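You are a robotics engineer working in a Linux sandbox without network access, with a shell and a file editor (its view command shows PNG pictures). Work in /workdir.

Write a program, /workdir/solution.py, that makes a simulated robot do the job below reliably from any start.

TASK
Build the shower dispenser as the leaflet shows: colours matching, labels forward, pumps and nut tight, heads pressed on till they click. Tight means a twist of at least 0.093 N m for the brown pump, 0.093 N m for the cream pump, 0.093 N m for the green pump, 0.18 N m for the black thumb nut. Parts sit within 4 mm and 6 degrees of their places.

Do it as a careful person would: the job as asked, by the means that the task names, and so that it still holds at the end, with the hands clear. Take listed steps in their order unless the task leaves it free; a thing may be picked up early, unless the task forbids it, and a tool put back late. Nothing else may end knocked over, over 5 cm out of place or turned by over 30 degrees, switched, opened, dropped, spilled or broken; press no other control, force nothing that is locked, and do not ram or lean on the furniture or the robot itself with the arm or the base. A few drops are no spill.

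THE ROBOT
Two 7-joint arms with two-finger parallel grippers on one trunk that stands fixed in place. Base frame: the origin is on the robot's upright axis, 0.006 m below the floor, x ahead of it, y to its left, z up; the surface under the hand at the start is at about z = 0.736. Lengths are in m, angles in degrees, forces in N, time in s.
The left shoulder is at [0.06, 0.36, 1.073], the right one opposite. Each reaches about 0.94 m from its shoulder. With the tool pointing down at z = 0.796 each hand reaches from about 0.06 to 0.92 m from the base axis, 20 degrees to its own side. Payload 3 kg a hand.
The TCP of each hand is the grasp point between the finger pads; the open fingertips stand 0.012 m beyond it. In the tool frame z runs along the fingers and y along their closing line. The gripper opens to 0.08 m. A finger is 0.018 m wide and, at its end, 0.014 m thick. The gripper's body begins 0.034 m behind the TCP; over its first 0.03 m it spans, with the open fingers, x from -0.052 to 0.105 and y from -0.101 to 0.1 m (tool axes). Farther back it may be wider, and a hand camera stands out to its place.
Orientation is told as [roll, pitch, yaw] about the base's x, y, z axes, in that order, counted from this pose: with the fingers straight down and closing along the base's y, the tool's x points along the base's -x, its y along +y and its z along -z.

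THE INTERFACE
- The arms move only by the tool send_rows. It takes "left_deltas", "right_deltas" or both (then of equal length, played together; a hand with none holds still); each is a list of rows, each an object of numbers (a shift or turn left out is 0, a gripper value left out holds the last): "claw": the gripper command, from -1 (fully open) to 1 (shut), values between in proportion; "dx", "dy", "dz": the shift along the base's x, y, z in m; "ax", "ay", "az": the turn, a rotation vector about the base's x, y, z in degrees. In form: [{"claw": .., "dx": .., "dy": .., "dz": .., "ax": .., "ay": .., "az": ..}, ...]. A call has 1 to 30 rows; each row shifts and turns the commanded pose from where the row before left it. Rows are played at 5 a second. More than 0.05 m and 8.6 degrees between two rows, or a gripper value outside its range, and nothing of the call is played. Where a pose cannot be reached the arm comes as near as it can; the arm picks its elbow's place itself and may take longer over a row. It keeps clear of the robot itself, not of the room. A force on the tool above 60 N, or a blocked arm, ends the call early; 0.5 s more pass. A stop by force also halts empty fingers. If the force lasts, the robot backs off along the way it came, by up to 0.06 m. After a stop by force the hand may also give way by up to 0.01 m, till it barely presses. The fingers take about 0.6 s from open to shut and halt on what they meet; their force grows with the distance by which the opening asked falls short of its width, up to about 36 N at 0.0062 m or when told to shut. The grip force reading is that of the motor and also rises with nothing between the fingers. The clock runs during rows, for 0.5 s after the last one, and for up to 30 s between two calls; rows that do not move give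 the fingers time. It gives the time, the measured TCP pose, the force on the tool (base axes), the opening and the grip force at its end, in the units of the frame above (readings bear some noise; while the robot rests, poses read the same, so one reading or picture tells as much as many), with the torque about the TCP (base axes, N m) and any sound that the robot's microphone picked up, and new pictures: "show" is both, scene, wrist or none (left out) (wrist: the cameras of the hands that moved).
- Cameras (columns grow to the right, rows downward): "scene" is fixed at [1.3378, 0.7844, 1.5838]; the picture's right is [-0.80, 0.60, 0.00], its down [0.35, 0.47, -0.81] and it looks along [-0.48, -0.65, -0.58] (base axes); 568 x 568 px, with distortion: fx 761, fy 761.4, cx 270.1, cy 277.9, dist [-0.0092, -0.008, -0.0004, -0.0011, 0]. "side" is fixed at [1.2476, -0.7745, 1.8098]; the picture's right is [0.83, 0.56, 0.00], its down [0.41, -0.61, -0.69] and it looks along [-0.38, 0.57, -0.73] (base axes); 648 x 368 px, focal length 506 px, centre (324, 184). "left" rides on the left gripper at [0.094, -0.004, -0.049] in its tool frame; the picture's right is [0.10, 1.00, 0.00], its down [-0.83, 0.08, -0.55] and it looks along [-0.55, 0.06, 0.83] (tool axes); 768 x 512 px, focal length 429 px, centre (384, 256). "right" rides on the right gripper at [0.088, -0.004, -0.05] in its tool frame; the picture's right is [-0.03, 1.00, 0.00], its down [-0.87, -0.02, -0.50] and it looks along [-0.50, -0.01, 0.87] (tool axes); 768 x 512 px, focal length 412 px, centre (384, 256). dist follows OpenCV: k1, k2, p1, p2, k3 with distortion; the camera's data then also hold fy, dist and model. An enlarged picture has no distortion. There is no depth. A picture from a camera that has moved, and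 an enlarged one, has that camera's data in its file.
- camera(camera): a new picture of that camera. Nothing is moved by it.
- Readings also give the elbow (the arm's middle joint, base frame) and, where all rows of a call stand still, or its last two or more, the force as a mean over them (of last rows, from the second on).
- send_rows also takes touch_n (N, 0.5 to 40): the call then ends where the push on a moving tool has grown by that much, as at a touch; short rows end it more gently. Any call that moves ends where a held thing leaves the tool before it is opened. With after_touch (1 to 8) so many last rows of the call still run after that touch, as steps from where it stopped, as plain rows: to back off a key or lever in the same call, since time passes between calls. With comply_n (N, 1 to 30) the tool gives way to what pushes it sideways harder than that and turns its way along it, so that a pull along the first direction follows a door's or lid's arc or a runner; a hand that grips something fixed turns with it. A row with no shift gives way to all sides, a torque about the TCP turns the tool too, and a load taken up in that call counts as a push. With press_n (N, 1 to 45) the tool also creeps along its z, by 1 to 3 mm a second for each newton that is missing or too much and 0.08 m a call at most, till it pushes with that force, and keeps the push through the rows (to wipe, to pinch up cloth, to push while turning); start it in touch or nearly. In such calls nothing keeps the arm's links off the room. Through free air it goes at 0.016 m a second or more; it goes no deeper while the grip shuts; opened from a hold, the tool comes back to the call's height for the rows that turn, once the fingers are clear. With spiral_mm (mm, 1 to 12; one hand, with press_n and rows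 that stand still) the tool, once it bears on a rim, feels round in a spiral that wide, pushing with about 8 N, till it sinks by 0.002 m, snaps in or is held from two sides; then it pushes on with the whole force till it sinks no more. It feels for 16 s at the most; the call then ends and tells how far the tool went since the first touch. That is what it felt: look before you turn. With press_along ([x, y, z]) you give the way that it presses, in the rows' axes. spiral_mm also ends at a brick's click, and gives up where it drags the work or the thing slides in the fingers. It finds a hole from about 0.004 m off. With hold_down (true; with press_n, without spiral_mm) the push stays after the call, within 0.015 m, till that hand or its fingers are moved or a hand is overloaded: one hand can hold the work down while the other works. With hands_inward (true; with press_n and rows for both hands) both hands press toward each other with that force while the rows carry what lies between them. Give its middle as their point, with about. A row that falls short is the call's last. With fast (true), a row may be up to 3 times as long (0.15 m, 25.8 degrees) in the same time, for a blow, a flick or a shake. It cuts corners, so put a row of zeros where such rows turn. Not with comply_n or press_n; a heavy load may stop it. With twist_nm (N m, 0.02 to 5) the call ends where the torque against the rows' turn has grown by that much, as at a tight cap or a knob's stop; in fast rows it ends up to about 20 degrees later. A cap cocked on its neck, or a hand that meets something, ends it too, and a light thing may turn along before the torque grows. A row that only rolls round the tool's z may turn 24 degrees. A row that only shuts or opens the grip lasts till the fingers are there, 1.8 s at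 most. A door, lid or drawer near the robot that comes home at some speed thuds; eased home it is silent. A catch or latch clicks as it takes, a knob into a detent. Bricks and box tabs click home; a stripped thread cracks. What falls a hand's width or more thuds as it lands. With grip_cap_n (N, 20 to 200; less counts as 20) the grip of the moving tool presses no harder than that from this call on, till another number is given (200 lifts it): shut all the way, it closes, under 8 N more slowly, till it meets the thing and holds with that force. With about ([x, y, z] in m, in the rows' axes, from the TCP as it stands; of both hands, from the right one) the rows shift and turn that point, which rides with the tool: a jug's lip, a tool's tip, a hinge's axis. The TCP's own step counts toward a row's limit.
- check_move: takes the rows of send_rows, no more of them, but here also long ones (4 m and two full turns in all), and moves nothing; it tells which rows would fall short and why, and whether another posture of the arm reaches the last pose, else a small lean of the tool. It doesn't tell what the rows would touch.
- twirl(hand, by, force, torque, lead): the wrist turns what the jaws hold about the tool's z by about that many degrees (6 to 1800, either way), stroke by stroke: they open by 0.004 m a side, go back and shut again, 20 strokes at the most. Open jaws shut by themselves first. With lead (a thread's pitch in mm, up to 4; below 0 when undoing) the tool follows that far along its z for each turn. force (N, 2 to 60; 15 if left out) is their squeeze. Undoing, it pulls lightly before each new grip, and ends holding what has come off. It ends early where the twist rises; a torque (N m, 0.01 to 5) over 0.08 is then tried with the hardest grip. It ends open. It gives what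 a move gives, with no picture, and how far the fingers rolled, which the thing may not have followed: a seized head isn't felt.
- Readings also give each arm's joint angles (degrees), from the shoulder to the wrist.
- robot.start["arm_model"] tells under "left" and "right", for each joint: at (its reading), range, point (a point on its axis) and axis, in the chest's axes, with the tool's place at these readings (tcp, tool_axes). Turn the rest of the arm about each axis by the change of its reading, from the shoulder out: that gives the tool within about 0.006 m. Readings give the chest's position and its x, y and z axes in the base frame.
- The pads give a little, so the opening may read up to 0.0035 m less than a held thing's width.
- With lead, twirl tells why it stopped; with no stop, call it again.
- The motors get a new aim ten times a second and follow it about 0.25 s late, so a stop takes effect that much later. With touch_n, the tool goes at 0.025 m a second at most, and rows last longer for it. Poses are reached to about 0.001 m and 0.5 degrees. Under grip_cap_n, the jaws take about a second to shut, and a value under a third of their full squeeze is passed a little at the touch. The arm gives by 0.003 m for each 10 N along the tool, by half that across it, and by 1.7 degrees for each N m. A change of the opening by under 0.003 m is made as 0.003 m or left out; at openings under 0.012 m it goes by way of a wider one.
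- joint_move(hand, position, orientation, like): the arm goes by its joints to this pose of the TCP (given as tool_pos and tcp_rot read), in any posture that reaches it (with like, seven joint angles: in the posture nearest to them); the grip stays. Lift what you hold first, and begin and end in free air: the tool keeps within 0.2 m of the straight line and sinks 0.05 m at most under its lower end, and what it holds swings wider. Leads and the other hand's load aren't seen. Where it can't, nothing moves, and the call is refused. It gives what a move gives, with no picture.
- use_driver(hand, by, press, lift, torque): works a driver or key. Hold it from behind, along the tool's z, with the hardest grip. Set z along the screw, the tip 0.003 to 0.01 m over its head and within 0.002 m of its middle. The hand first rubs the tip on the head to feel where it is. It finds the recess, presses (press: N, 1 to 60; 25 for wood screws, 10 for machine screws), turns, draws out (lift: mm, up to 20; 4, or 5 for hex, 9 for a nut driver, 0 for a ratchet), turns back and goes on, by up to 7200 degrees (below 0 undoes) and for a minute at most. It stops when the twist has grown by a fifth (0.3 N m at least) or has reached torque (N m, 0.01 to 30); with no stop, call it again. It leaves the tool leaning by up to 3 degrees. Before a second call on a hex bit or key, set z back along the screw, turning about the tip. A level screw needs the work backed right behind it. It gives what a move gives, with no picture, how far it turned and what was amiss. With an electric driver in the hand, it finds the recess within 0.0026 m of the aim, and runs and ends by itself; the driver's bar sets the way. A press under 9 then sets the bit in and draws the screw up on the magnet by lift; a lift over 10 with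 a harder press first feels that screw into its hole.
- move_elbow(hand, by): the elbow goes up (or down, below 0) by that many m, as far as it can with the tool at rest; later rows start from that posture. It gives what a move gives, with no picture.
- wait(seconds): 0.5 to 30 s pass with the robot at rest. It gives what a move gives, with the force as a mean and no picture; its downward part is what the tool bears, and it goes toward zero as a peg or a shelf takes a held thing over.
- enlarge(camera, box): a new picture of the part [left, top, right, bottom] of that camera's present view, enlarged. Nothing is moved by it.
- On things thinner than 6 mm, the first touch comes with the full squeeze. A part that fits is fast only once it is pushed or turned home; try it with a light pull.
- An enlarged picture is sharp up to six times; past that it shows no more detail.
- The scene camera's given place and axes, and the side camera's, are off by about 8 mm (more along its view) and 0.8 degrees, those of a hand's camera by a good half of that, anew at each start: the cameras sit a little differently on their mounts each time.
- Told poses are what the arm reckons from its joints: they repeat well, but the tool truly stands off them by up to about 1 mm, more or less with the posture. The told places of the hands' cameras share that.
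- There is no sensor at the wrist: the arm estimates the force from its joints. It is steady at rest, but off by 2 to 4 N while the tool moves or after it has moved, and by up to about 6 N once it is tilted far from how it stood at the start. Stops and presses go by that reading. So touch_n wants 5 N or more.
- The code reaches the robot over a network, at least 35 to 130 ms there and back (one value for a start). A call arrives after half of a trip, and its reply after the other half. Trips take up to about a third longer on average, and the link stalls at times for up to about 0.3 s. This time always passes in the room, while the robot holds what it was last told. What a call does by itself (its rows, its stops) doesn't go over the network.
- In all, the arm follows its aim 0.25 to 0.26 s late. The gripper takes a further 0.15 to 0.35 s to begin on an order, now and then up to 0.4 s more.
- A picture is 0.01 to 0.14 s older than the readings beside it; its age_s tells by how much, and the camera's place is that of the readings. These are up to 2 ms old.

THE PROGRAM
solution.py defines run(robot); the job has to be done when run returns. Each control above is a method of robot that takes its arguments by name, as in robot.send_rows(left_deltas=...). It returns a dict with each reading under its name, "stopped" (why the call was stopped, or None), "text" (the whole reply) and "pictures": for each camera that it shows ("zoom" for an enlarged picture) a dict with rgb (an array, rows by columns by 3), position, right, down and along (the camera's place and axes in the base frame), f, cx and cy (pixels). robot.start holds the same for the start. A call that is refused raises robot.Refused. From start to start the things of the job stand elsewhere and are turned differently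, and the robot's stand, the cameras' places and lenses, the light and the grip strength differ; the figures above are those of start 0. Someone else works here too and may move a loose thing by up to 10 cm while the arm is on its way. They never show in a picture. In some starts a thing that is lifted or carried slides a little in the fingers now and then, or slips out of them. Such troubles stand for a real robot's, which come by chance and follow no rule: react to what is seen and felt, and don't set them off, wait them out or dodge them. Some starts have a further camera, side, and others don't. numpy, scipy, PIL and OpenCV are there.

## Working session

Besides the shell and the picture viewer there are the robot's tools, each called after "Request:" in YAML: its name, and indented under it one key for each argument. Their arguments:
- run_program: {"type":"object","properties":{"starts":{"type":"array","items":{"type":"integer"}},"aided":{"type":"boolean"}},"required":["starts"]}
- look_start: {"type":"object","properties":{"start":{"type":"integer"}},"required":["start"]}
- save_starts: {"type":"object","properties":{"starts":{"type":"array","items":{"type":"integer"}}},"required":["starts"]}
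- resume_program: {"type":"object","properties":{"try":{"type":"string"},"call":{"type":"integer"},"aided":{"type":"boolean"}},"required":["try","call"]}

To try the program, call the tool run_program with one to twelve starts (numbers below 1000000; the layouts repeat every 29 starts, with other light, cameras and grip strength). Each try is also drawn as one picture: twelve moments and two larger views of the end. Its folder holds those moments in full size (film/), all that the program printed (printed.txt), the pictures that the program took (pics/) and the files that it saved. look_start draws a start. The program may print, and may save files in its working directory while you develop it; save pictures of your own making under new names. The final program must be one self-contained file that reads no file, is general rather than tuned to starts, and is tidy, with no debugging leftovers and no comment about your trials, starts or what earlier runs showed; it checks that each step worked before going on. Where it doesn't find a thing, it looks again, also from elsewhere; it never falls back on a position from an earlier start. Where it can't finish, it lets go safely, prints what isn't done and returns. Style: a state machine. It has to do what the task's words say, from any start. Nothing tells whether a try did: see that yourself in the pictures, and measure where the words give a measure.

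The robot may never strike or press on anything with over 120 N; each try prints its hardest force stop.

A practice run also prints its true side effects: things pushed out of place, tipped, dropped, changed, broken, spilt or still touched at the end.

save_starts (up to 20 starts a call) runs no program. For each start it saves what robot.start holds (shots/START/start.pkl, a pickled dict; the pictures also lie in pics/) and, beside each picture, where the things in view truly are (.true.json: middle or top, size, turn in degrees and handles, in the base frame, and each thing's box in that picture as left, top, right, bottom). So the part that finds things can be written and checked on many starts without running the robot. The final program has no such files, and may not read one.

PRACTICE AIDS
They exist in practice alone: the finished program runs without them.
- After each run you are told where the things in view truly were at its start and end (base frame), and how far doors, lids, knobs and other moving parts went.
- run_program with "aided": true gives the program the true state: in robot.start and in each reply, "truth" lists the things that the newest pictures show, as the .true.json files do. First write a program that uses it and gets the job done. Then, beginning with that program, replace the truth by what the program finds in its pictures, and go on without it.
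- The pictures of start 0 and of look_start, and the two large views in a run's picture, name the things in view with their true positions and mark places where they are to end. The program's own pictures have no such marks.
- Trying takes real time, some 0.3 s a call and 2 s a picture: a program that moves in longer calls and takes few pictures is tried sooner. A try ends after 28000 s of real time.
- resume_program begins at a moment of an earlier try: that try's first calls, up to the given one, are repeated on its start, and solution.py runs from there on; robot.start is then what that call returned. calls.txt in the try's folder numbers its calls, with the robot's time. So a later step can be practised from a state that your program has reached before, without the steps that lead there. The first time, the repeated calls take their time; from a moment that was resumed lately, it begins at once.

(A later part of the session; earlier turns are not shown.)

```bash
cd /workdir; cat src/g_job.py
```

```text
from f_plan import *
# ---------------------------------------------------------------- looking

class Eyes:
    """Takes the hands' cameras to where they see what is wanted."""

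    def __init__(self, scene, hands):
        self.scene, self.hands = scene, hands

    def survey(self, board):
        """Views of the board from above, by both hands."""
        views = []
        board = board if board[1, 0] > 0 else board @ turn(Z, 180)
        for hand, side in zip(self.hands, (1, -1)):
            for x, y in ((0.36, 0.17), (0.12, 0.17), (0.12, -0.15), (0.36, -0.15)):
                offsets = box((0, 0.07 * side, 0.14 * side), (0, 0.06, 0.12), [0])
                tools, costs = hand.aims(apply(board, offsets + [x * side, y, 0.42]), apply(board, 0.9 * x * side * X))
                costs = costs + 8 * norm(offsets)[:, None] + 0.5 * np.abs(tools[..., :3, 0] @ board[:3, 0])
                choice = hand.choose(tools.reshape(-1, 4, 4), costs.ravel())
                if choice:
                    hand.travel(*choice[1:])
                    views.append(hand.picture())
            hand.park()
        return views

    def look_at(self, points, subject=None, count=2, nearest=0.22, facing=None):
        """Views of the points from directions well apart; if normals are given, of a face with one of them."""
        target, others, views = points.mean(0), self.scene.bodies([subject]), []
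        bearing, slant, _ = box(ALL_ROUND[::3] + 30 * self.scene.random.random(), (8, 22, 36, 50, 62), [0]).T
        directions = (turn(Z, bearing) @ turn(Y, slant))[:, :3, 2]
        hidden = [np.any([body.hides(points, target + 0.3 * way, MM) for body in others], axis=0).mean()
                  for way in directions]
        costs, distances = 5 * np.array(hidden) + ((slant - 30) / 45) ** 2, nearest + np.array([0, 0.08, 0.18])
        if facing is not None:
            costs[angle(directions[:, None], facing).min(1) > 60] = np.inf
        for _ in range(count):
            choices = []
            for hand in self.hands:
                tools, leans = hand.aims((target + np.multiply.outer(distances, directions)).reshape(-1, 3), target)
                total = 0.5 * leans + np.add.outer(4 * distances, costs).reshape(-1, 1) + 0.4 * hand.parked
                choice = hand.choose(tools.reshape(-1, 4, 4), total.ravel())
                choices += [(*choice, hand)] if choice else []
            if choices:
                _, posture, tool, hand = min(choices, key=lambda choice: choice[0])
                hand.travel(posture, tool)
                views.append(hand.picture())
                costs += 3 * np.exp(-(angle(directions, views[-1].eye - target) / 40) ** 2)
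        return views

    def look_past(self, hand, target, view, count):
        """Views of a point from different sides, past what the hand holds. view is the one from where it is now."""
        scene, home, views = self.scene, hand.aim, []
        rolls, offsets = np.arange(-120, 121, 30), box(*[np.arange(-2, 3) * 0.05] * 2, (0, 0.03, 0.07))
        tools = (shift(offsets)[:, None] @ about(target, turn(Z, rolls)) @ home).reshape(-1, 4, 4)
        costs = np.add.outer(norm(offsets) / 0.06, np.abs(rolls) / 120).ravel()
        keep = np.all([view.sees(apply(home @ inverse(tools), target - drop * Z), [hand.load], 3 * MM)
                       for drop in (0, 0.01)], axis=0)
        keep = np.flatnonzero(keep)[np.argsort(costs[keep])[:150]]
        postures, able = hand.chain.solve(tools[keep], hand.posture, 25)
        able &= (hand.chain.strain(postures) < 1.2) & (hand.room(postures, scene.obstacles([hand.load])) > 8 * MM)
        tools, costs = tools[keep], np.where(able | (costs[keep] == 0), costs[keep], np.inf)
        eyes = apply(tools @ inverse(home), view.eye)
        others = scene.bodies([hand.load])
        costs[[any(body.hides(target[None], eye)[0] for body in others) for eye in eyes]] = np.inf
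        while len(views) < count and np.isfinite(costs).any():
            k = costs.argmin()
            if costs[k] > 0:
                hand.travel(postures[k], tools[k])
            views.append(hand.picture() if costs[k] > 0 else view)
            costs += 3 * np.cos(np.radians(heading(eyes - target) - heading(eyes[k] - target))) ** 2
            costs[k] = np.inf
        return views

    def gauge(self, hand):
        """Finds how a part sits in the fingers, between which it may slide and pivot. Gives the view that showed it."""
        part, view, axes = hand.load, hand.picture(), hand.pose[:3, :3]
        others, before = self.scene.bodies([part]), hand.pose @ hand.hold
        poses = hand.pose @ turn(Y, np.arange(-30, 31, 3)) @ hand.hold
        slips = box(np.arange(-8, 9), [0], np.arange(-4, 9)) * 1.5 * MM @ axes.T
        scores = likeness(part.shape, poses, slips, [view], others, 1.5 * MM)
        slid = (shift(slips[scores.argmax(1)]) @ poses)[np.argsort(-scores.max(1))[:5]]
        found = []
        for part.pose in (*poses[5:-5], *slid):
            fit(part, [view], (3, 2, 1), others, PINCHED, axes)
            doubt = 0.1 * np.tanh(apart(part.pose, before, 6 * MM, 7))
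            found.append((agreement(part, [view], others, 0.7 * MM) - doubt, part.pose))
        score, part.pose = max(found, key=lambda item: item[0])
        if score > 0.2:
            fit(part, [view], (1, 0.7), others, PINCHED + [0, 0, 0, 0, 0.015, 0], axes)
            hand.sighted(view.eye)
        part.pose = hand.pose @ hand.hold
        return view


# ---------------------------------------------------------------- the job

MOST_TRIES = 14
# A part has gone into its place once it is less than so many millimetres above its goal.
ENTERED = {"bottle": 4.0, "pump": 2.0, "plate": 3.5, "nut": 10.0, "head": 5.5}
# The pitch (mm) of each thread, the twist (N m) it is given, well over what counts as tight, and where it is gripped.
THREADS = {"pump": (3.0, 0.17, 19.0), "nut": (1.0, 0.3, 14.5)}
HOVER = np.array([0.05 * Z])
# Offsets (tool x, y) at which a part is tried when it does not go in at once.
PECKS = np.vstack([0 * X] + [ring(radius, 0, sides=sides)[np.argsort(np.arange(sides) % (sides // 2), kind="stable")]
                             for radius, sides in ((1.3, 6), (2.5, 12))]) * MM


class Job:
    """The state machine. Each state is a method that does one thing, checks it and gives the next state."""

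    def __init__(self, robot):
        self.robot, self.scene = robot, Scene()
        self.hands = [Hand(robot, name, self.scene) for name in HANDS]
        self.hands[0].other, self.hands[1].other = self.hands[::-1]
        self.eyes = Eyes(self.scene, self.hands)
        self.part = self.move = self.fresh = None
        self.to_shift, self.surveys, self.setbacks = [], 0, 0

    def run(self, state):
        while state:
            try:
                state = state()
            except (Trouble, self.robot.Refused) as trouble:
                print(f"Trouble: {trouble}")
                state = self.recover if state != self.finish else self.report

    @property
    def due(self):
        """The parts of the leaflet's first step that is not complete."""
        pending = [part for part in self.scene.parts.values() if not part.done]
        return [part for part in pending if STEPS.index(part.kind) == min(STEPS.index(p.kind) for p in pending)]

    # -- finding out what to do

    def survey(self):
        """Finds the board, the holder, what stands round them and the parts."""
        scene, pictures = self.scene, dict(self.robot.start["pictures"])
        self.surveys += 1
        for hand in self.hands:
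            hand.slide(shift(Z * max(1.15 - hand.pose[2, 3], 0)) @ hand.pose, 0.04, claw=-0.25)
        for hand in self.hands:
            hand.park()
        for name in pictures if self.surveys > 1 else ():
            pictures[name] = self.robot.camera(camera=name)["pictures"][name]
        board = find_board([View(picture) for picture in pictures.values()])
        views = [] if board is None else self.eyes.survey(board @ turn(Z, 8 * (self.surveys - 1)))
        found = views and find_fixture(board, views)
        if not found:
            raise Trouble("the holder and its board were not found")
        scene.furnish(*found)
        views = [scene.balance(view) for view in views]
        scene.furniture += filter(None, [find_leaflet(scene.table, views), find_basket(scene.table, views)])
        for part in scene.parts.values():
            scene.find(part, views)
        scene.read_order(views)
        for part in scene.loose():
            if part.kind == "bottle":
                scene.read_label(part, views)
        self.to_shift = [part for part in scene.loose() if boxed_in(scene, self.hands, part)]
        return self.choose

    def choose(self):
        """Picks the part to deal with next: one that is missing, one that must be shifted, or one that is due."""
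        def rank(part):
            return Planner(self.scene, self.hands, part).pick_cost + part.tries // 3 * 4 - 4 * (part is self.part)

        if self.scene.fixture is None:
            return self.survey if self.surveys < 3 else self.finish
        due = [part for part in self.due if part.tries < MOST_TRIES]
        if not due:
            return self.finish
        missing = [part for part in self.scene.parts.values() if part.pose is None and (part in due or not part.sought)]
        self.to_shift = [part for part in self.to_shift if part in self.scene.loose() and part.tries < MOST_TRIES // 2]
        if missing or self.to_shift or len(due) == 1:
            self.part = (missing + self.to_shift + due)[0]
        else:
            self.part = min(due, key=rank)
        self.part.tries += 1
        if missing:
            return self.search
        return self.plan if self.part is self.fresh else self.inspect

    def search(self):
        """Looks for a missing part, first where it was last and then at whatever has not been seen yet."""
        scene, part, views = self.scene, self.part, []
        cells = apply(scene.table, box(np.arange(-0.48, 0.5, 0.02), np.arange(-0.3, 0.26, 0.02), [0.022]))
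        cells = cells[scene.clearance(cells[:, None]) > 4 * MM]
        near = scene.fixture.middle if part.last_seen is None else part.last_seen
        hope = 0.05 + np.exp(-(norm((cells - near)[:, :2]) / 0.12) ** 2)
        neighbours = norm(cells[:, None] - cells) < 0.07
        for _ in range(8):
            patch = neighbours[(neighbours @ hope).argmax()]
            patch = cells[patch & (hope > 0.3 * hope[patch].max())]
            views = views[-2:] + self.eyes.look_at(patch, nearest=0.3)
            part.sought = not (views and scene.find(part, views))
            if not part.sought:
                return self.inspect
            for view in views[-2:]:
                hope[view.sees(cells, scene.bodies()) & (norm(cells - view.eye) < 0.45)] *= 0.2
            hope[norm(cells - patch.mean(0)) < 0.07] *= 0.3
        part.tries += 3
        raise Trouble(f"the {part.name} was not found")

    def inspect(self):
        """Looks at the part from close by, and at whatever lies round it."""
        scene, part = self.scene, self.part
        points, before = apply(part.pose, part.shape.skin[::len(part.shape.skin) // 40]), part.centre
        views = self.eyes.look_at(points[scene.clearance(points[:, None], [part]) > -MM], part)
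        if not views:
            raise Trouble(f"the {part.name} cannot be looked at")
        scene.review(views, part)
        if not scene.find(part, views) or norm(part.centre - before) > 0.05:
            return self.choose
        for _ in range(3 if part.kind == "bottle" else 0):
            doubtful = scene.read_label(part, views)
            if len(doubtful):
                views += self.eyes.look_at(apply(part.pose, ring(BOTTLE_HALF, LABEL_ROWS[0], sides=4) * scene.unit), part, 1,
                                           facing=doubtful)
        self.fresh = part
        return self.judge

    def judge(self):
        """Decides from what was seen whether the part is home, needs fastening or has to be taken up."""
        part = self.part
        beside, above, turned = self.scene.misfit(part)
        if part in self.due and part.faced and beside < 4.5 and turned < 20:
            home = above < 3 and turned < 5
            if home and (part.fastened or part.kind in ("bottle", "plate")):
                part.done = True
            elif part.kind in THREADS and above < 12.5 and turned < 10 and part.tries < MOST_TRIES:
                part.tries += 1
                return self.screw
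        if part in self.to_shift and part.handled and not boxed_in(self.scene, self.hands, part):
            self.to_shift.remove(part)
        return self.choose if part.handled else self.plan

    def plan(self):
        """Works out how to bring the part nearer to its seat."""
        part, self.fresh = self.part, None
        planner = Planner(self.scene, self.hands, part)
        part.pose = planner.place
        other = None if planner.picks else hindrance(self.scene, self.hands, part)
        if other and other.tries < MOST_TRIES // 2:
            self.to_shift.insert(0, other)
            return self.choose
        self.move = planner.best(part in self.due and not (planner.holder and self.setbacks > 2))
        if not self.move:
            part.tries += 1
            raise Trouble(f"there is no clear way to move the {part.name}")
        return self.carry if planner.holder else self.approach

    # -- taking a part

    def approach(self):
        """Brings the open fingers near the part and makes sure that it is still there."""
        scene, part, move, hand = self.scene, self.part, self.move, self.move.hand
        if hand.width > move.opening + 3 * MM:
            hand.jaws(move.opening)
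        hand.travel(move.pick_posture, shift(move.way_in[-1]) @ part.pose @ move.entry)
        hand.jaws(move.opening)
        view, others = hand.picture(), scene.bodies([part])
        if view.sees(apply(part.pose, part.shape.solids[0]), others).mean() > 0.5:
            fit(part, [view], (4, 2.5, 1.5, 1), others, NUDGED)
            if scene.credit(part, [view]) < 0.55 * part.clarity and not scene.dread(hand.pose) > 0.5:
                scene.mishaps.append(hand.pose)
                raise Trouble(f"the {part.name} is not where it was")
        return {"drag": self.drag, "shove": self.shove}.get(move.purpose, self.grasp)

    def drag(self):
        """Draws a part that cannot be gripped along the board under the fingertips."""
        part, move, hand = self.part, self.move, self.move.hand
        tool, part.handled = part.pose @ move.entry, True
        self.scene.mishaps.append(tool)
        hand.slide(shift(-0.012 * Z) @ tool, 0.003, touch_n=5)
        if hand.pose[2, 3] > tool[2, 3] + 3 * MM:
            raise Trouble(f"the hand met something on its way to the {part.name}")
        hand.slide(shift(move.way_out[-1]) @ hand.aim, 0.005, press_n=8 if part.kind == "plate" else 6,
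                   press_along=[0, 0, -1])
        part.pose = move.goal
        hand.withdraw(move.way_in)
        return self.inspect

    def shove(self):
        """Slides a part that cannot be lifted along the board between the fingers."""
        part, move, hand = self.part, self.move, self.move.hand
        tool, part.handled = part.pose @ move.entry, True
        self.scene.mishaps.append(tool)
        if not hand.enter(tool):
            raise Trouble(f"the hand met something on its way to the {part.name}")
        hand.jaws(0)
        hand.slide(shift(move.way_out[-1]) @ tool, 0.005, touch_n=8)
        hand.jaws(0.018)
        part.pose = move.goal
        hand.withdraw(move.way_in)
        return self.inspect

    def grasp(self):
        """Closes the fingers on the part and lifts it clear."""
        part, move, hand = self.part, self.move, self.move.hand
        tool, hover, part.handled, part.fastened = part.pose @ move.entry, hand.aim, True, False
        if hand.enter(tool):
            hand.jaws(0)
            if max(move.grip.widths - 6 * MM, EMPTY) < hand.width < move.grip.widths + 3 * MM:
                short = (inverse(hand.pose) @ tool)[:3, 3] * [1, 0, 1]
                hand.take(part, move.grip, shift(short) @ inverse(move.grip.poses))
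                self.setbacks = 0
                if hand.withdraw(move.way_out):
                    return self.gauge
                hand.slide(tool, touch_n=15)
            hand.let_go(move.opening)
        hand.haven = hover
        self.scene.mishaps.append(tool)
        raise Trouble(f"the fingers did not get the {part.name}")

    def gauge(self):
        """Sees how the part sits in the fingers, and plans anew if that is not as meant."""
        hand = self.move.hand
        self.eyes.gauge(hand)
        as_meant = apart(inverse(hand.hold), self.move.grip.poses, 4 * MM, 8) < 1
        return self.carry if as_meant and not self.setbacks else self.plan

    # -- setting it down

    def carry(self):
        """Takes the part to just above where it is to go."""
        move, hand = self.move, self.move.hand
        hand.travel(move.place_posture, shift(move.way_down[-1]) @ move.goal @ inverse(hand.hold))
        return self.aim

    def aim(self):
        """Looks once more at the part in the fingers, and at the thing that it is to go into or onto."""
        scene, part, move, hand = self.scene, self.part, self.move, self.move.hand
        view, posture = self.eyes.gauge(hand), hand.posture
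        if apart(inverse(hand.hold), move.grip.poses, 6 * MM, 12) > 1:
            raise Trouble(f"the {part.name} has slid in the fingers")
        if move.purpose != "seat":
            on_board = inverse(scene.fixture.pose) @ move.goal
            scene.track([view])
            move.goal = scene.fixture.pose @ on_board
            return self.insert if move.purpose == "rack" else self.set_down
        seat, views = scene.seat(part), [view]
        if part.kind != "bottle":
            views = self.eyes.look_past(hand, scene.opening(part), view, 1 if part.kind == "pump" else 2)
        for other in views:
            other.blinds.append(Body(part.shape, other.tool @ hand.hold))
        move.goal = scene.sight_seat(part, views) @ inverse(seat) @ move.goal
        if any(other is not view for other in views):
            hand.travel(posture, shift(move.way_down[-1]) @ move.goal @ inverse(hand.hold))
            self.eyes.gauge(hand)
        return self.insert

    def set_down(self):
        """Lowers the part onto a free spot."""
        move, hand = self.move, self.move.hand
        tool = move.goal @ inverse(hand.hold)
        hand.slide(shift(move.way_down[-1]) @ tool)
        hand.slide(shift(-MM * Z) @ tool, 0.004, touch_n=6)
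        if hand.pose[2, 3] > tool[2, 3] + 7 * MM:
            self.scene.mishaps.append(tool)
            raise Trouble(f"the {self.part.name} met something on its way down")
        return self.release

    def insert(self):
        """Lowers the part into its seat or the rack; where it does not go in, feels round for the opening."""
        scene, part, move, hand = self.scene, self.part, self.move, self.move.hand
        tool = move.goal @ inverse(hand.hold)
        height = move.way_down[-1, 2]
        for offset in apply(turn(Z, heading(np.cross(tool[:3, 1], Z))), PECKS[:7 + 6 * self.setbacks]):
            hand.slide(shift(offset + height * Z) @ tool)
            hand.slide(shift(offset - 4 * MM * Z) @ tool, 0.003, touch_n=6)
            if hand.pose[2, 3] - tool[2, 3] < ENTERED[part.kind] * scene.unit:
                return self.press if part.kind == "head" else self.release
            hand.slide(shift(3 * MM * Z) @ hand.aim)
            height = hand.aim[2, 3] - tool[2, 3]
        scene.mishaps.append(tool)
        raise Trouble(f"the {part.name} does not go into its place")

    def press(self):
        """Pushes the head that the fingers hold onto its stem."""
        self.part.fastened = self.move.hand.press_down()
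        return self.release

    def release(self):
        """Opens the fingers and draws them back."""
        part, move, hand = self.part, self.move, self.move.hand
        hand.let_go(move.grip.widths + 8 * MM)
        if not hand.withdraw(move.way_back):
            raise Trouble(f"the hand was held back on its way from the {part.name}")
        if move.purpose != "seat" or part.fastened:
            return self.inspect
        return {"pump": self.screw, "nut": self.screw, "head": self.push}.get(part.kind, self.inspect)

    # -- fastening it

    def hover(self, point, opening):
        """Brings a hand upright over a point of the part. Gives the hand, and its pose for where the point is seen."""
        scene, part, choices = self.scene, self.part, []
        tools = shift(point) @ turn(Z, ALL_ROUND) @ pose(TOOL_DOWN)
        for hand in self.hands:
            postures, costs = hand.reach_along(tools, [HOVER], scene.obstacles([part]))
            costs += np.abs(postures[:, 6] - (hand.chain.low + hand.chain.high)[6] / 2) + 0.4 * hand.parked
            choices.append((costs.min(), hand, postures[costs.argmin()], tools[costs.argmin()]))
        cost, hand, posture, tool = min(choices, key=lambda choice: choice[0])
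        if cost == np.inf:
            raise Trouble(f"no hand reaches the {part.name} from above")
        hand.travel(posture, shift(HOVER[0]) @ tool)
        hand.jaws(opening)
        before = part.centre
        fit(part, [hand.picture()], (4, 2.5, 1.5, 1), scene.bodies([part]), SHIFTED)
        return hand, shift(part.centre - before) @ tool

    def push(self):
        """Pushes a head that has not clicked yet with the shut fingertips."""
        hand, tool = self.hover(self.part.pose[:3, 3] + (HEAD * self.scene.unit + 0.016) * Z, 0)
        hand.clicked = False
        self.part.fastened = hand.enter(tool) and hand.press_down()
        hand.withdraw(HOVER)
        return self.inspect

    def screw(self):
        """Runs a pump or the nut down its thread from above, and twists it tight."""
        scene, part = self.scene, self.part
        lead, torque, height = THREADS[part.kind]
        opening, above = np.ptp(part.shape.solids[0][:, 0]) + 0.012, max(scene.misfit(part)[1], 0) * scene.unit
        hand, tool = self.hover(part.pose[:3, 3] + height * scene.unit * Z, opening)
        if not hand.enter(tool):
            raise Trouble(f"the fingers met something on their way to the {part.name}")
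        left, part.fastened = 360 * (above + 2 * MM) / (lead * MM) + 180, False
        while left > 30 and not part.fastened:
            left -= max(hand.twirl(min(left, 1800), lead), 90)
            if "twist" in hand.stopped:
                hand.slide(pose(tool[:3, :3], hand.aim[:3, 3]))
                part.fastened = hand.wring(torque, opening)
            elif hand.stopped:
                break
        part.pose = shift(part.pose[:3, 3] - np.clip(tool[2, 3] - hand.pose[2, 3], 0, above) * Z)
        hand.jaws(opening)
        hand.withdraw(HOVER)
        return self.inspect

    # -- when things go wrong, and the end

    def recover(self):
        """Takes the hands back to free air after a step has failed."""
        self.fresh = None
        for hand in self.hands:
            haven, hand.haven = hand.haven, None
            if haven is not None and apart(hand.pose, haven, 3 * MM, 3) > 1:
                hand.slide(haven, touch_n=20)
        if any(hand.load for hand in self.hands):
            self.setbacks += 1
            return self.gauge if self.setbacks < 6 else self.put_down
        return self.choose

    def put_down(self):
        """Lowers what the hand holds till it rests, and lets go."""
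        hand = next(hand for hand in self.hands if hand.load)
        hand.haven = hand.aim
        try:
            hand.slide(shift(-Z * self.scene.lift(hand.load)) @ hand.aim, 0.004, touch_n=6)
        finally:
            hand.let_go(hand.width + 0.01)
        return self.recover

    def finish(self):
        """Takes both hands clear of the work."""
        for hand in self.hands:
            hand.park()
        return self.report

    def report(self):
        """Tells what is left undone."""
        pending = [part.name for part in self.scene.parts.values() if not part.done]
        if not self.scene.parts:
            print("Nothing is done: the holder was not found.")
        elif pending:
            print("Not done:", ", ".join(pending))
        else:
            print("The dispenser is built.")


def run(robot):
    job = Job(robot)
    job.run(job.survey)
```

```bash
cd /workdir; cat src/d_scene.py; cat dev/dj.py; cat tools/build.py; cat tools/ed.py
```

```text
from c_vision import *
# ---------------------------------------------------------------- the scene

class Obstacles:
    """Points to keep clear of, above a ground whose height is given by a function."""

    FAR = 0.025

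    def __init__(self, points, ground=lambda points: -1):
        self.points, self.ground = points, ground
        self.tree = cKDTree(points, balanced_tree=False, compact_nodes=False)

    def gaps(self, centres, radii):
        """The least gap that each group of balls leaves."""
        distance = self.tree.query(centres, distance_upper_bound=np.max(radii) + self.FAR, eps=0.02)[0]
        return (np.minimum(distance, centres[..., 2] - self.ground(centres)) - radii).min(-1, initial=self.FAR)


class Part(Body):
    """A loose part of the kit. Its pose is None while it is not known where it is."""

    def __init__(self, kind, colour, shape):
        super().__init__(shape)
        self.kind, self.colour, self.name = kind, colour, f"{colour} {kind}"
        self.round, self.faced = kind in ("pump", "nut"), kind != "bottle"
        self.handled = self.fastened = self.done = self.sought = False
        self.tries, self.last_seen = 0, None
        self.clarity = 0.45 if self.name == "green head" else 0.62
        self.core = (shape.solids[0].min(0) + shape.solids[0].max(0)) / 2

    @property
    def centre(self):
        return apply(self.pose, self.core)

    def lose(self):
        self.last_seen, self.pose = self.centre, None

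    def lies(self):
        """The orientations in which the part can rest, as poses that put its core at the origin."""
        side = turn(X, 90)
        ways = {"bottle": [(np.eye(4), 90, 10), (side, 360, 10), (turn(X, 55), 360, 15)],
                "pump": [(side, 360, 6), (turn(X, 79), 360, 6), (np.eye(4), 1, 1)],
                "plate": [(np.eye(4), 360, 4), (turn(X, 171), 360, 4)],
                "nut": [(np.eye(4), 1, 1), (side, 180, 20)],
                "head": [(way, 360, 15) for way in [*turn(X, [0, -25, 25, 180]), *side @ turn(Z, [-76, 76])]]}
        turns = [turn(Z, np.arange(0, span, step)) @ way for way, span, step in ways[self.kind]]
        return np.concatenate(turns) @ shift(-self.core)


class Scene:
    """What is known about the things on the table."""

    def __init__(self):
        self.fixture, self.furniture, self.parts, self.order = None, [], {}, COLOURS
        self.random, self.mishaps = np.random.default_rng(0), []

    def furnish(self, fixture, scale):
        self.fixture = Body(Shape(*bench_pieces(), scale, spacing=4, grain=3), fixture.pose)
        self.holder = Body(Shape(*holder_pieces(), scale, spacing=3, grain=3), fixture.pose)
        self.furniture, self.unit = [self.fixture, self.holder], scale * MM
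        self.table = fixture.pose @ shift(-Z * BOARD_DEPTH * self.unit)
        for kind, make in PART_SHAPES.items():
            shape = make(scale)
            for colour in {"plate": ["steel"], "nut": ["black"]}.get(kind, COLOURS):
                self.parts[kind, colour] = Part(kind, colour, shape)

    def at(self, millimetres):
        """Points of the fixture."""
        return apply(self.fixture.pose, np.asarray(millimetres) * self.unit)

    def seat(self, part):
        """The pose of a part in the finished dispenser."""
        if part.kind in ("plate", "nut"):
            point = {"plate": [0, POCKETS[1, 1], POST[2]], "nut": POST + Z * PLATE}[part.kind]
        else:
            point = POCKETS[self.order.index(part.colour)] + Z * SEAT_HEIGHTS[part.kind]
        return self.holder.pose @ shift(np.array(point) * self.unit)

    def misfit(self, part):
        """How far a part is beside its seat and above it, in millimetres, and by how many degrees it is turned."""
        local = inverse(self.seat(part)) @ part.pose
        point = (POST[1] - POCKETS[1, 1]) * Y * (part.kind == "plate")
        offset = apply(local, point * self.unit) / self.unit - point
        return norm(offset[:2]), offset[2], max(tilt(local), 0 if part.round else abs(heading(local[:3, 0])))

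    def bodies(self, without=()):
        return [body for body in (*self.furniture, *self.parts.values()) if body.pose is not None and body not in without]

    def loose(self):
        return [part for part in self.parts.values() if part.pose is not None and not part.done]

    def supposing(self, places):
        """A copy of the scene in which some parts have these other places, or none."""
        other = copy.copy(self)
        other.parts = {key: copy.copy(part) if part in places else part for key, part in self.parts.items()}
        for part, place in places.items():
            other.parts[part.kind, part.colour].pose = place
        return other

    def holds(self, point):
        """Whether a point lies over the holder or a hole of the rack."""
        over_holder = (np.abs(apply(inverse(self.holder.pose), point)[:2]) < np.array([95, 45]) * self.unit).all()
        return over_holder or norm(self.at(RACK_HOLES) - point).min() < 0.015

    def dread(self, tools):
        """A cost for tool poses that are like those at which something has gone wrong."""
        return sum(1.2 * np.exp(-apart(tools, mishap, 0.03, 25) ** 2) for mishap in self.mishaps if tools.size)

    def ground(self, points):
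        if self.fixture is None:
            return TABLE_HEIGHT + 0.29
        local = (points - self.fixture.pose[:3, 3]) @ self.fixture.pose[:3, :2] / self.unit
        inside = (np.abs(local[..., 0]) < BOARD_X[1]) & (local[..., 1] > BOARD_Y[0]) & (local[..., 1] < BOARD_Y[1])
        return np.where(inside, self.fixture.pose[2, 3], self.table[2, 3])

    def obstacles(self, without=()):
        skins = [apply(body.pose, body.shape.skin) for body in self.bodies(without)]
        return Obstacles(np.vstack(skins + [np.zeros((1, 3))]), self.ground)

    def clearance(self, points, without=(), most=0.015):
        """The least gap from each group of points to the bodies; below zero where it sinks into one."""
        return np.min([body.clearances(points, most).min(-1) for body in self.bodies(without)], axis=0)

    def balance(self, view):
        if self.fixture is None:
            return view
        board = self.at(box(np.linspace(*BOARD_X, 90), np.linspace(*BOARD_Y, 36), [2]))
        wood = self.at(box(np.linspace(-400, 400, 60), (-260, -230, -200, -185, 125, 140, 155), [2 - BOARD_DEPTH]))
        view.balance(*(spots[view.sees(spots, self.bodies())] for spots in (board, wood)))
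        return view

    # -- finding parts

    def tint(self, colour, points, views, others, doubt=0.1):
        """How surely each point shows this colour in all views that see it."""
        total = count = 0
        for view in views:
            seen = view.sees(points, others)
            total, count = total + seen * np.sqrt(view.shows(colour, points)), count + seen
        return (total / (count + doubt)) ** 2

    def seeds(self, part, views, near, radius):
        """Places where the part may rest, since its colour stands out just above them; the likeliest first."""
        size, height = {"bottle": (0.02, 0.024), "plate": (0.04, 0.004)}.get(part.kind, (0.01, 0.012))
        step, others = size / 2.5, self.bodies([part])
        span = np.arange(-radius, radius, step)
        cells = box(span, span, [0]) + near
        cells[:, 2] = self.ground(cells)
        tint = np.zeros(len(cells))
        local = np.abs(apply(inverse(self.table), cells)[:, :2]) / [0.42, 0.26]
        remoteness = np.clip(local.max(1), 1, None)
        close = remoteness < 1.7
        tint[close] = self.tint(part.colour, cells[close] + height * Z, views, others, 1.0)
        tint = tint.reshape(len(span), -1)
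        blob = ndimage.gaussian_filter(tint, 1.3) - 0.9 * ndimage.gaussian_filter(tint, 5)
        peaks = np.flatnonzero((blob == ndimage.maximum_filter(blob, 7)) & (blob > 0.025))
        seeds = list(cells[peaks[np.argsort(-blob.ravel()[peaks] / remoteness[peaks] ** 3)]])
        perches = list(self.at(RACK_HOLES + Z * TUBE_END)) * (part.kind == "pump")
        if part.handled:
            tops = thinned(self.obstacles([part]).points, 0.006)
            tops = tops[(tops[:, 2] > self.ground(tops) + 0.01) & (norm((tops - near)[:, :2]) < radius)]
            tint = self.tint(part.colour, tops + height * Z, views, others, 1.0)
            perches += list(thinned(tops[np.argsort(-tint)[:min(30, (tint > 0.15).sum())]], 0.03)[:3])
        return seeds[:1] + perches + seeds[1:24]

    def lift(self, part):
        """How far the part is above the ground."""
        corners = apply(part.pose, part.shape.corners)
        return np.percentile(corners[:, 2] - self.ground(corners), 3)

    def credit(self, part, views):
        """How well the views bear out the part's outline and colour at its pose."""
        others, solid = self.bodies([part]), part.shape.solids[0]
        inner = apply(part.pose, part.core + 0.6 * (solid - part.core)[::len(solid) // 40 + 1])
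        seen = sum(view.sees(inner, others) for view in views) > 0
        tint = self.tint(part.colour, inner[seen], views, others).mean() if seen.any() else 0
        return agreement(part, views, others) * min(1, 0.4 + 1.5 * tint, 0.6 + seen.mean()) * (self.lift(part) > -5 * MM)

    def bore_shows(self, head, views):
        """Whether the upper end of a head is dark in its middle, as its underside is."""
        end = (HEAD + 0.5 if tilt(head.pose) < 90 else -0.5)
        points = apply(head.pose, np.vstack([ring(1, end, sides=8), ring(7, end, sides=8)]) * self.unit)
        lights = [view.hues(points)[0] for view in views if view.sees(points, self.bodies(), 0).all()]
        return sum(np.median(light[8:]) - light[:8].mean() - 0.2 for light in lights) > 0

    def seems_flipped(self, part, views):
        """Whether a head or the nut, whose outlines hardly tell it, lies the other way up than supposed."""
        upward = part.pose[2, 2]
        if part.kind == "head" and abs(upward) > 0.7:
            return self.bore_shows(part, views) == (upward > 0)
        return part.kind == "nut" and abs(upward) > 0.95 and 2.8 * MM < -upward * self.lift(part) < 7 * MM

    def refine(self, part, guess, views):
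        """Fits the part from a close guess. Gives its credit and its pose."""
        part.pose, others = guess, self.bodies([part])
        fit(part, views, (4, 2.5, 1.5), others)
        if self.seems_flipped(part, views):
            part.pose = part.pose @ about(part.core, turn(Y, 180))
            fit(part, views, (4, 2.5, 1.5), others)
        return self.credit(part, views), part.pose

    def settle(self, part, guess, views):
        """Like refine(), from a rough guess."""
        for blur in (4 * MM, 3 * MM):
            spins = self.random.normal(size=(60, 3)) * 2.2 * blur / part.shape.radius * (np.arange(60) > 0)[:, None]
            poses = about(apply(guess, part.core), pose(Rotation.from_rotvec(spins).as_matrix())) @ guess
            guess = likeliest(part.shape, poses, box(*[np.arange(-2, 3) * 0.7 * blur] * 3), views,
                              self.bodies([part]), blur)
        return self.refine(part, guess, views)

    def guesses(self, part, seed, views):
        """The three best poses for a part that rests near the seed, each with its score."""
        lies, found = part.lies(), []
        blur, count = {"bottle": (4.5 * MM, 7), "plate": (5 * MM, 14)}.get(part.kind, (3 * MM, 4))
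        moves = box(*[np.arange(-count, count + 1) * blur] * 2, [0])
        poses = shift(seed - np.outer(apply(lies, part.shape.corners)[..., 2].min(1), Z)) @ lies
        scores = likeness(part.shape, poses, moves, views, self.bodies([part]), blur)
        for _ in range(3):
            which, move = np.unravel_index(scores.argmax(), scores.shape)
            found.append((scores[which, move], shift(moves[move]) @ poses[which]))
            scores[norm(difference(poses, poses[which])[:, 3:]) < 0.7] = 0
        return found

    def find(self, part, views):
        """Seeks a part: round where it should be, or else all over the table. Tells whether it was found."""
        before, found = part.pose, [(0.7 * part.clarity, None)]
        seeds = self.seeds(part, views, *((self.fixture.middle, 0.65) if before is None else (part.centre, 0.15)))
        if before is not None:
            credit, place = self.refine(part, before, views)
            found.append((credit + 0.04, place))
        if part.handled and found[-1][0] < part.clarity:
            found += [self.refine(part, shift(rise * MM * Z) @ self.seat(part), views) for rise in (0, 5, 10)]
        for first in range(0, len(seeds), 4):
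            guesses = [guess for seed in seeds[first:first + 4] for guess in self.guesses(part, seed, views)]
            guesses.sort(key=lambda guess: -guess[0])
            found += [self.settle(part, guess, views) for score, guess in guesses[:4]
                      if score > max(0.8 * guesses[0][0], 0.2)]
            if max(credit for credit, _ in found) > part.clarity:
                break
        part.pose = max(found, key=lambda item: item[0])[1]
        if before is not None:
            part.last_seen = apply(before, part.core)
        if part.kind == "bottle":
            self.keep_face(part, before)
        if part.pose is not None and part.kind != "pump" and abs(self.lift(part)) < 3 * MM \
                and np.radians(tilt(part.pose)) * part.shape.radius < 3 * MM:
            part.pose = about(part.centre, swing(part.pose[:3, 2], Z)) @ part.pose
            part.pose = shift(-Z * self.lift(part)) @ part.pose
        return part.pose is not None

    def follow(self, body, views, riders=()):
        """The step by which a body that slides on the table, with its riders, has moved from where it should be."""
        def tried(start, reaches, freedom, doubt):
            body.move(difference(before, start), riders)
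            fit(body, views, reaches, others, freedom, riders=riders)
            found = agreement(body, views, others) - doubt, body.pose
            body.move(difference(body.pose, before), riders)
            return found

        others, before = self.bodies([body]), body.pose
        places = [(max(agreement(body, views, others), 0.4), before), tried(before, (4, 2.5, 1.5), NUDGED, 0)]
        if places[-1][0] < 0.55 and any(view.sees(apply(before, body.shape.points)).mean() > 0.3 for view in views):
            places.append(tried(before, (25, 15, 8, 4, 2), LEVEL, 0.15))
            if places[-1][0] < 0.55 and body is self.holder:
                places.append(tried(self.scan(body, views, self.bodies([body, *riders])), (10, 6, 4, 2), LEVEL, 0.15))
        return difference(before, max(places, key=lambda item: item[0])[1])

    @staticmethod
    def scan(body, views, others):
        """A rough pose for a body that has been moved by up to a hand's width."""
        turns, found = about(body.middle, turn(Z, np.arange(-40, 41, 5))) @ body.pose, []
        moves = box(*[np.arange(-3, 4) * 6 * MM] * 2, [0])
        for offset in box(*[np.arange(-2, 3) * 42 * MM] * 2, [0]):
            scores = likeness(body.shape, shift(offset) @ turns, moves, views, others, 4 * MM)
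            which, move = np.unravel_index(scores.argmax(), scores.shape)
            found.append((scores.max(), shift(offset + moves[move]) @ turns[which]))
        return max(found, key=lambda item: item[0])[1]

    def track(self, views):
        """Follows the board and the holder, which slide when they are pushed, and what stands on them."""
        built = [part for part in self.parts.values() if part.done]
        lying = [part for part in self.loose() if self.lift(part) < 0.01 and self.ground(part.centre) > self.table[2, 3]]
        self.fixture.move(self.follow(self.fixture, views), [self.holder] + built + lying)
        self.holder.move(self.follow(self.holder, views, built), built)

    def opening(self, part):
        """A point just over the neck, stem or stud that takes a part."""
        if part.kind in ("plate", "nut"):
            return apply(self.holder.pose, np.r_[POST[:2], STUD_TOP + 2] * self.unit)
        height = MOUTH if part.kind == "pump" else SEAT_HEIGHTS["pump"] + STEM_TOP
        return apply(self.seat(self.parts["bottle", part.colour]), (height + 3) * Z * self.unit)

    def sight_seat(self, part, views):
        """The seat of a part in the hand, shifted to where the views show the neck, stem or stud that takes it."""
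        scene = self.supposing({part: None})
        scene.track(views)
        if part.kind == "bottle":
            return self.seat(part)
        taker = self.parts.get(({"pump": "bottle", "head": "pump"}.get(part.kind), part.colour))
        mate = Body(taker.shape, self.seat(taker)) if taker else Body(stud_shape(self.unit / MM), self.holder.pose)
        before = mate.middle
        fit(mate, views, (3, 2, 1, 0.6), scene.bodies([taker or self.holder]), SHIFTED)
        return shift((mate.middle - before) * [1, 1, 0]) @ self.seat(part)

    def review(self, views, subject):
        """Follows whatever else has moved, among the things that these views of a subject show well."""
        self.track(views)
        for part in (part for part in self.loose() if part is not subject):
            skin, others = apply(part.pose, part.shape.skin[::20]), self.bodies([part])
            in_view = all(view.sees(skin, others).mean() > 0.7 for view in views)
            if in_view and self.credit(part, views) < 0.6 * part.clarity:
                self.find(part, views)

    # -- print and colours

    def read_order(self, views):
        """Which colour goes into which pocket, by the tags on the holder's front."""
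        tags = [apply(self.holder.pose, box(x + np.linspace(-20, 20, 9), [TAG_Y], (16, 31)) * self.unit)
                for x in POCKETS[:, 0]]
        tints = {colour: [self.tint(colour, tag, views, self.bodies()).mean() for tag in tags] for colour in COLOURS}
        self.order = max(itertools.permutations(COLOURS),
                         key=lambda order: sum(tints[colour][k] for k, colour in enumerate(order)))

    @staticmethod
    def keep_face(bottle, before):
        """A bottle's label is still known to be on the same face only if the bottle is much where it was."""
        bottle.faced &= before is not None and bottle.pose is not None
        if bottle.faced:
            ways = bottle.pose @ turn(Z, SQUARE)
            changes = apart(ways, before, 0.015, 23)
            bottle.pose, bottle.faced = ways[changes.argmin()], bool(changes.min() < 1)

    def read_label(self, bottle, views):
        """Turns a bottle's frame to where its label is. Gives the normals of the faces that are still in doubt."""
        faces, strengths = bottle.pose @ turn(Z, SQUARE), np.full(4, np.nan)
        heights = np.add.outer(LABEL_ROWS, np.add.outer((-1.5, 0, 1.5), (-0.7, 0, 0.7)))
        patch = box(np.arange(-13, 13, 0.5), [-BOTTLE_HALF], heights.ravel()) * self.unit
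        for (k, face), view in itertools.product(enumerate(faces), views):
            points = apply(face, patch)
            if angle(view.eye - points.mean(0), -face[:3, 1]) < 68 and view.sees(points[::37], self.bodies([bottle])).all():
                light = view.hues(points)[0].reshape(-1, *heights.shape).mean((0, 3))
                below, name, above = light * (-4 if bottle.colour == "cream" else 1)
                strengths[k] = np.fmax(strengths[k], (name - np.maximum(below, above)).max())
        unseen = np.isnan(strengths)
        if (strengths > 0.1).any() or unseen.sum() <= 1:
            bottle.pose, bottle.faced = faces[np.where(unseen, 0.1, strengths).argmax()], True
        elif not unseen[0]:
            bottle.faced = False
        return -faces[unseen & (not bottle.faced), :3, 1]
"""dev only: appended after the built program; logs states, true errors, overlays and light snapshots"""
import sys; sys.path[:0]=['/workdir/dev']
from harness import Logged,overlay
import pickle,time,traceback,os
TN={'bottle':'dispenser bottle','pump':'pump','head':'pump head'}
def tname(p): return {'plate':'lock plate','nut':'black thumb nut'}.get(p.kind) or f'{p.colour} {TN[p.kind]}'
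def terr(job,p):
    t=job.robot.truth.get(tname(p))
    if p.pose is None: return 'LOST'+(str(t['centre']) if t else '')
    s='tilt %.1f'%tilt(p.pose)
    if t: s+='/%s err %s yaw %.1f'%(t.get('tilt'),((p.middle-t['centre'])/MM).round(1),wrap(heading(p.pose[:3,0])-t['yaw']))
    m=job.scene.misfit(p)
    return s+(' misfit %.1f %.1f %.1f'%m if m[0]<15 else '')
def snap(job):
    S=job.scene
    if S.fixture is None: return None
    return dict(n=job.robot.n,unit=S.unit,fix=S.fixture.pose,holder=S.holder.pose,table=S.table,order=S.order,mishaps=list(S.mishaps),furn=[(b.shape.solids,b.pose) for b in S.furniture[2:]],
      parts={k:{a:v for a,v in p.__dict__.items() if a!='shape'} for k,p in S.parts.items()},part=job.part and (job.part.kind,job.part.colour),
      hands=[dict(pose=h.pose,aim=h.aim,posture=h.posture,width=h.width,hold=h.hold,illusion=h.illusion,grip=h.grip and h.grip.__dict__,mount=dict(h.mount.__dict__),load=h.load and (h.load.kind,h.load.colour)) for h in job.hands])
STATES=[n for n,f in Job.__dict__.items() if callable(f) and n not in('run','__init__')]
def wrapstate(name):
    f=getattr(Job,name)
    def g(self,*a):
        if a: return f(self,*a)
        self.robot.state=name; t0=time.process_time(); self.snaps.append((name,snap(self)))
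        print(f"[{len(self.snaps)-1}] {name.upper()} {self.part.name if self.part else ''} t={self.robot.clock:.0f}")
        if sum(n=='recover' for n,_ in self.snaps)>int(open('/workdir/LIMIT').read()): raise KeyboardInterrupt
        try: return f(self)
        finally:
            p,m,S=self.part,self.move,self.scene; o=[]
            if name=='survey' and S.fixture: o=[f'\n      {q.name} {terr(self,q)} {q.faced}' for q in S.parts.values()]+[[q.name for q in self.to_shift],S.unit,len(S.furniture)]
            if name=='plan' and m: o=[m.purpose,m.hand.name,'lean %.0f w %.1f cost %.1f'%(m.grip.leans,m.grip.widths/MM,m.cost),(m.grip.poses[:3,3]/S.unit).round(0),'SWIVEL'*bool(m.entry is not None and apart(m.entry,m.grip.poses,MM,3)>1)] if m.grip else [m.purpose,m.hand.name,(m.way_out[-1]/MM).round()]
            if name in('inspect','approach','gauge','aim','search'): o=[terr(self,p),p.faced]
            if name in('insert','press','screw','push') and p.pose is not None: o=['misfit %.1f %.1f %.1f'%S.misfit(p),p.fastened]
            if name=='judge': o=['DONE' if p.done else '']
            t=self.robot.truth.get('dispenser holder')
            if name in('aim','inspect') and t: o+=['holder err',((S.holder.middle-t['centre'])/MM).round(1),round(wrap(heading(S.holder.pose[:3,0])-t['yaw']),1)]
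            if name=='aim' and m.purpose=='seat': o+=['mate',((m.goal-S.seat(p))[:2,3]/MM).round(1)]
            if name in('gauge','aim') and m.hand.load: o+=['hold',(difference(inverse(m.grip.poses),m.hand.hold)*([1e3]*3+[57.3]*3)).round(1)]
            if o or time.process_time()-t0>3: print('    =',*o,'cpu %.0f'%(time.process_time()-t0))
            pickle.dump((self.start0,self.snaps,self.shots),open('snaps.pkl','wb'))
    g.__name__=name; setattr(Job,name,g)
for n in STATES: wrapstate(n)
_pic=Hand.picture
def picture(self):
    v=_pic(self); job=self.robot.job; flush(job); job.last=(v,f'{self.robot.n:04d}_{self.robot.state}')
    job.shots.append(dict(n=self.robot.n,k=len(job.snaps)-1,hand=self.name,told=v.told,f=v.f,tool=v.tool,width=v.width,truth=dict(self.robot.truth)))
    return v
def flush(job): pass
Hand.picture=picture
def run(robot):
    real=sys.stdout; sys.stdout=open('log.txt','w',buffering=1); t0=time.time()
    r=Logged(robot); job=r.job=Job(r); job.snaps,job.shots=[],[]
    job.start0={k:v for k,v in robot.start.items() if k!='pictures'}; job.start0['pictures']={n:{**p,'rgb':p['rgb'][:1,:1]} for n,p in robot.start['pictures'].items()}
    try: job.run(job.survey)
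    except KeyboardInterrupt: print('STOPPED')
    except Exception: traceback.print_exc(file=sys.stdout)
    print('END t=%.0f real %.0f'%(r.clock,time.time()-t0)); sys.stdout=real
    L=open('log.txt').read().splitlines(); print(*[l[:110] for l in L if l.startswith('Trouble')][:6],*L[-2:],sep='\n')
import glob,sys,re
parts=[re.sub(r'\Afrom \w+ import \*\n','',open(f).read()).strip('\n') for f in sorted(glob.glob('/workdir/src/[a-z]_*.py'))]
s='\n\n\n'.join(parts)+'\n'
if 'dev' in sys.argv: s+='\n\n'+open('/workdir/dev/dj.py').read()
open('/workdir/solution.py','w').write(s); print(len(s.splitlines()),'lines')
def sub(f,*pairs):
    p='/workdir/src/'+f+'.py' if '/' not in f else f; s=open(p).read()
    for a,b in zip(pairs[::2],pairs[1::2]):
        assert s.count(a)==1,(s.count(a),a); s=s.replace(a,b)
    open(p,'w').write(s)
def between(f,a,b,new):
    """replace from marker a up to (not including) marker b"""
    p='/workdir/src/'+f+'.py'; s=open(p).read(); assert s.count(a)==1,(s.count(a),a)
    i=s.index(a); j=s.index(b,i+1) if b else len(s); open(p,'w').write(s[:i]+new+s[j:])
```

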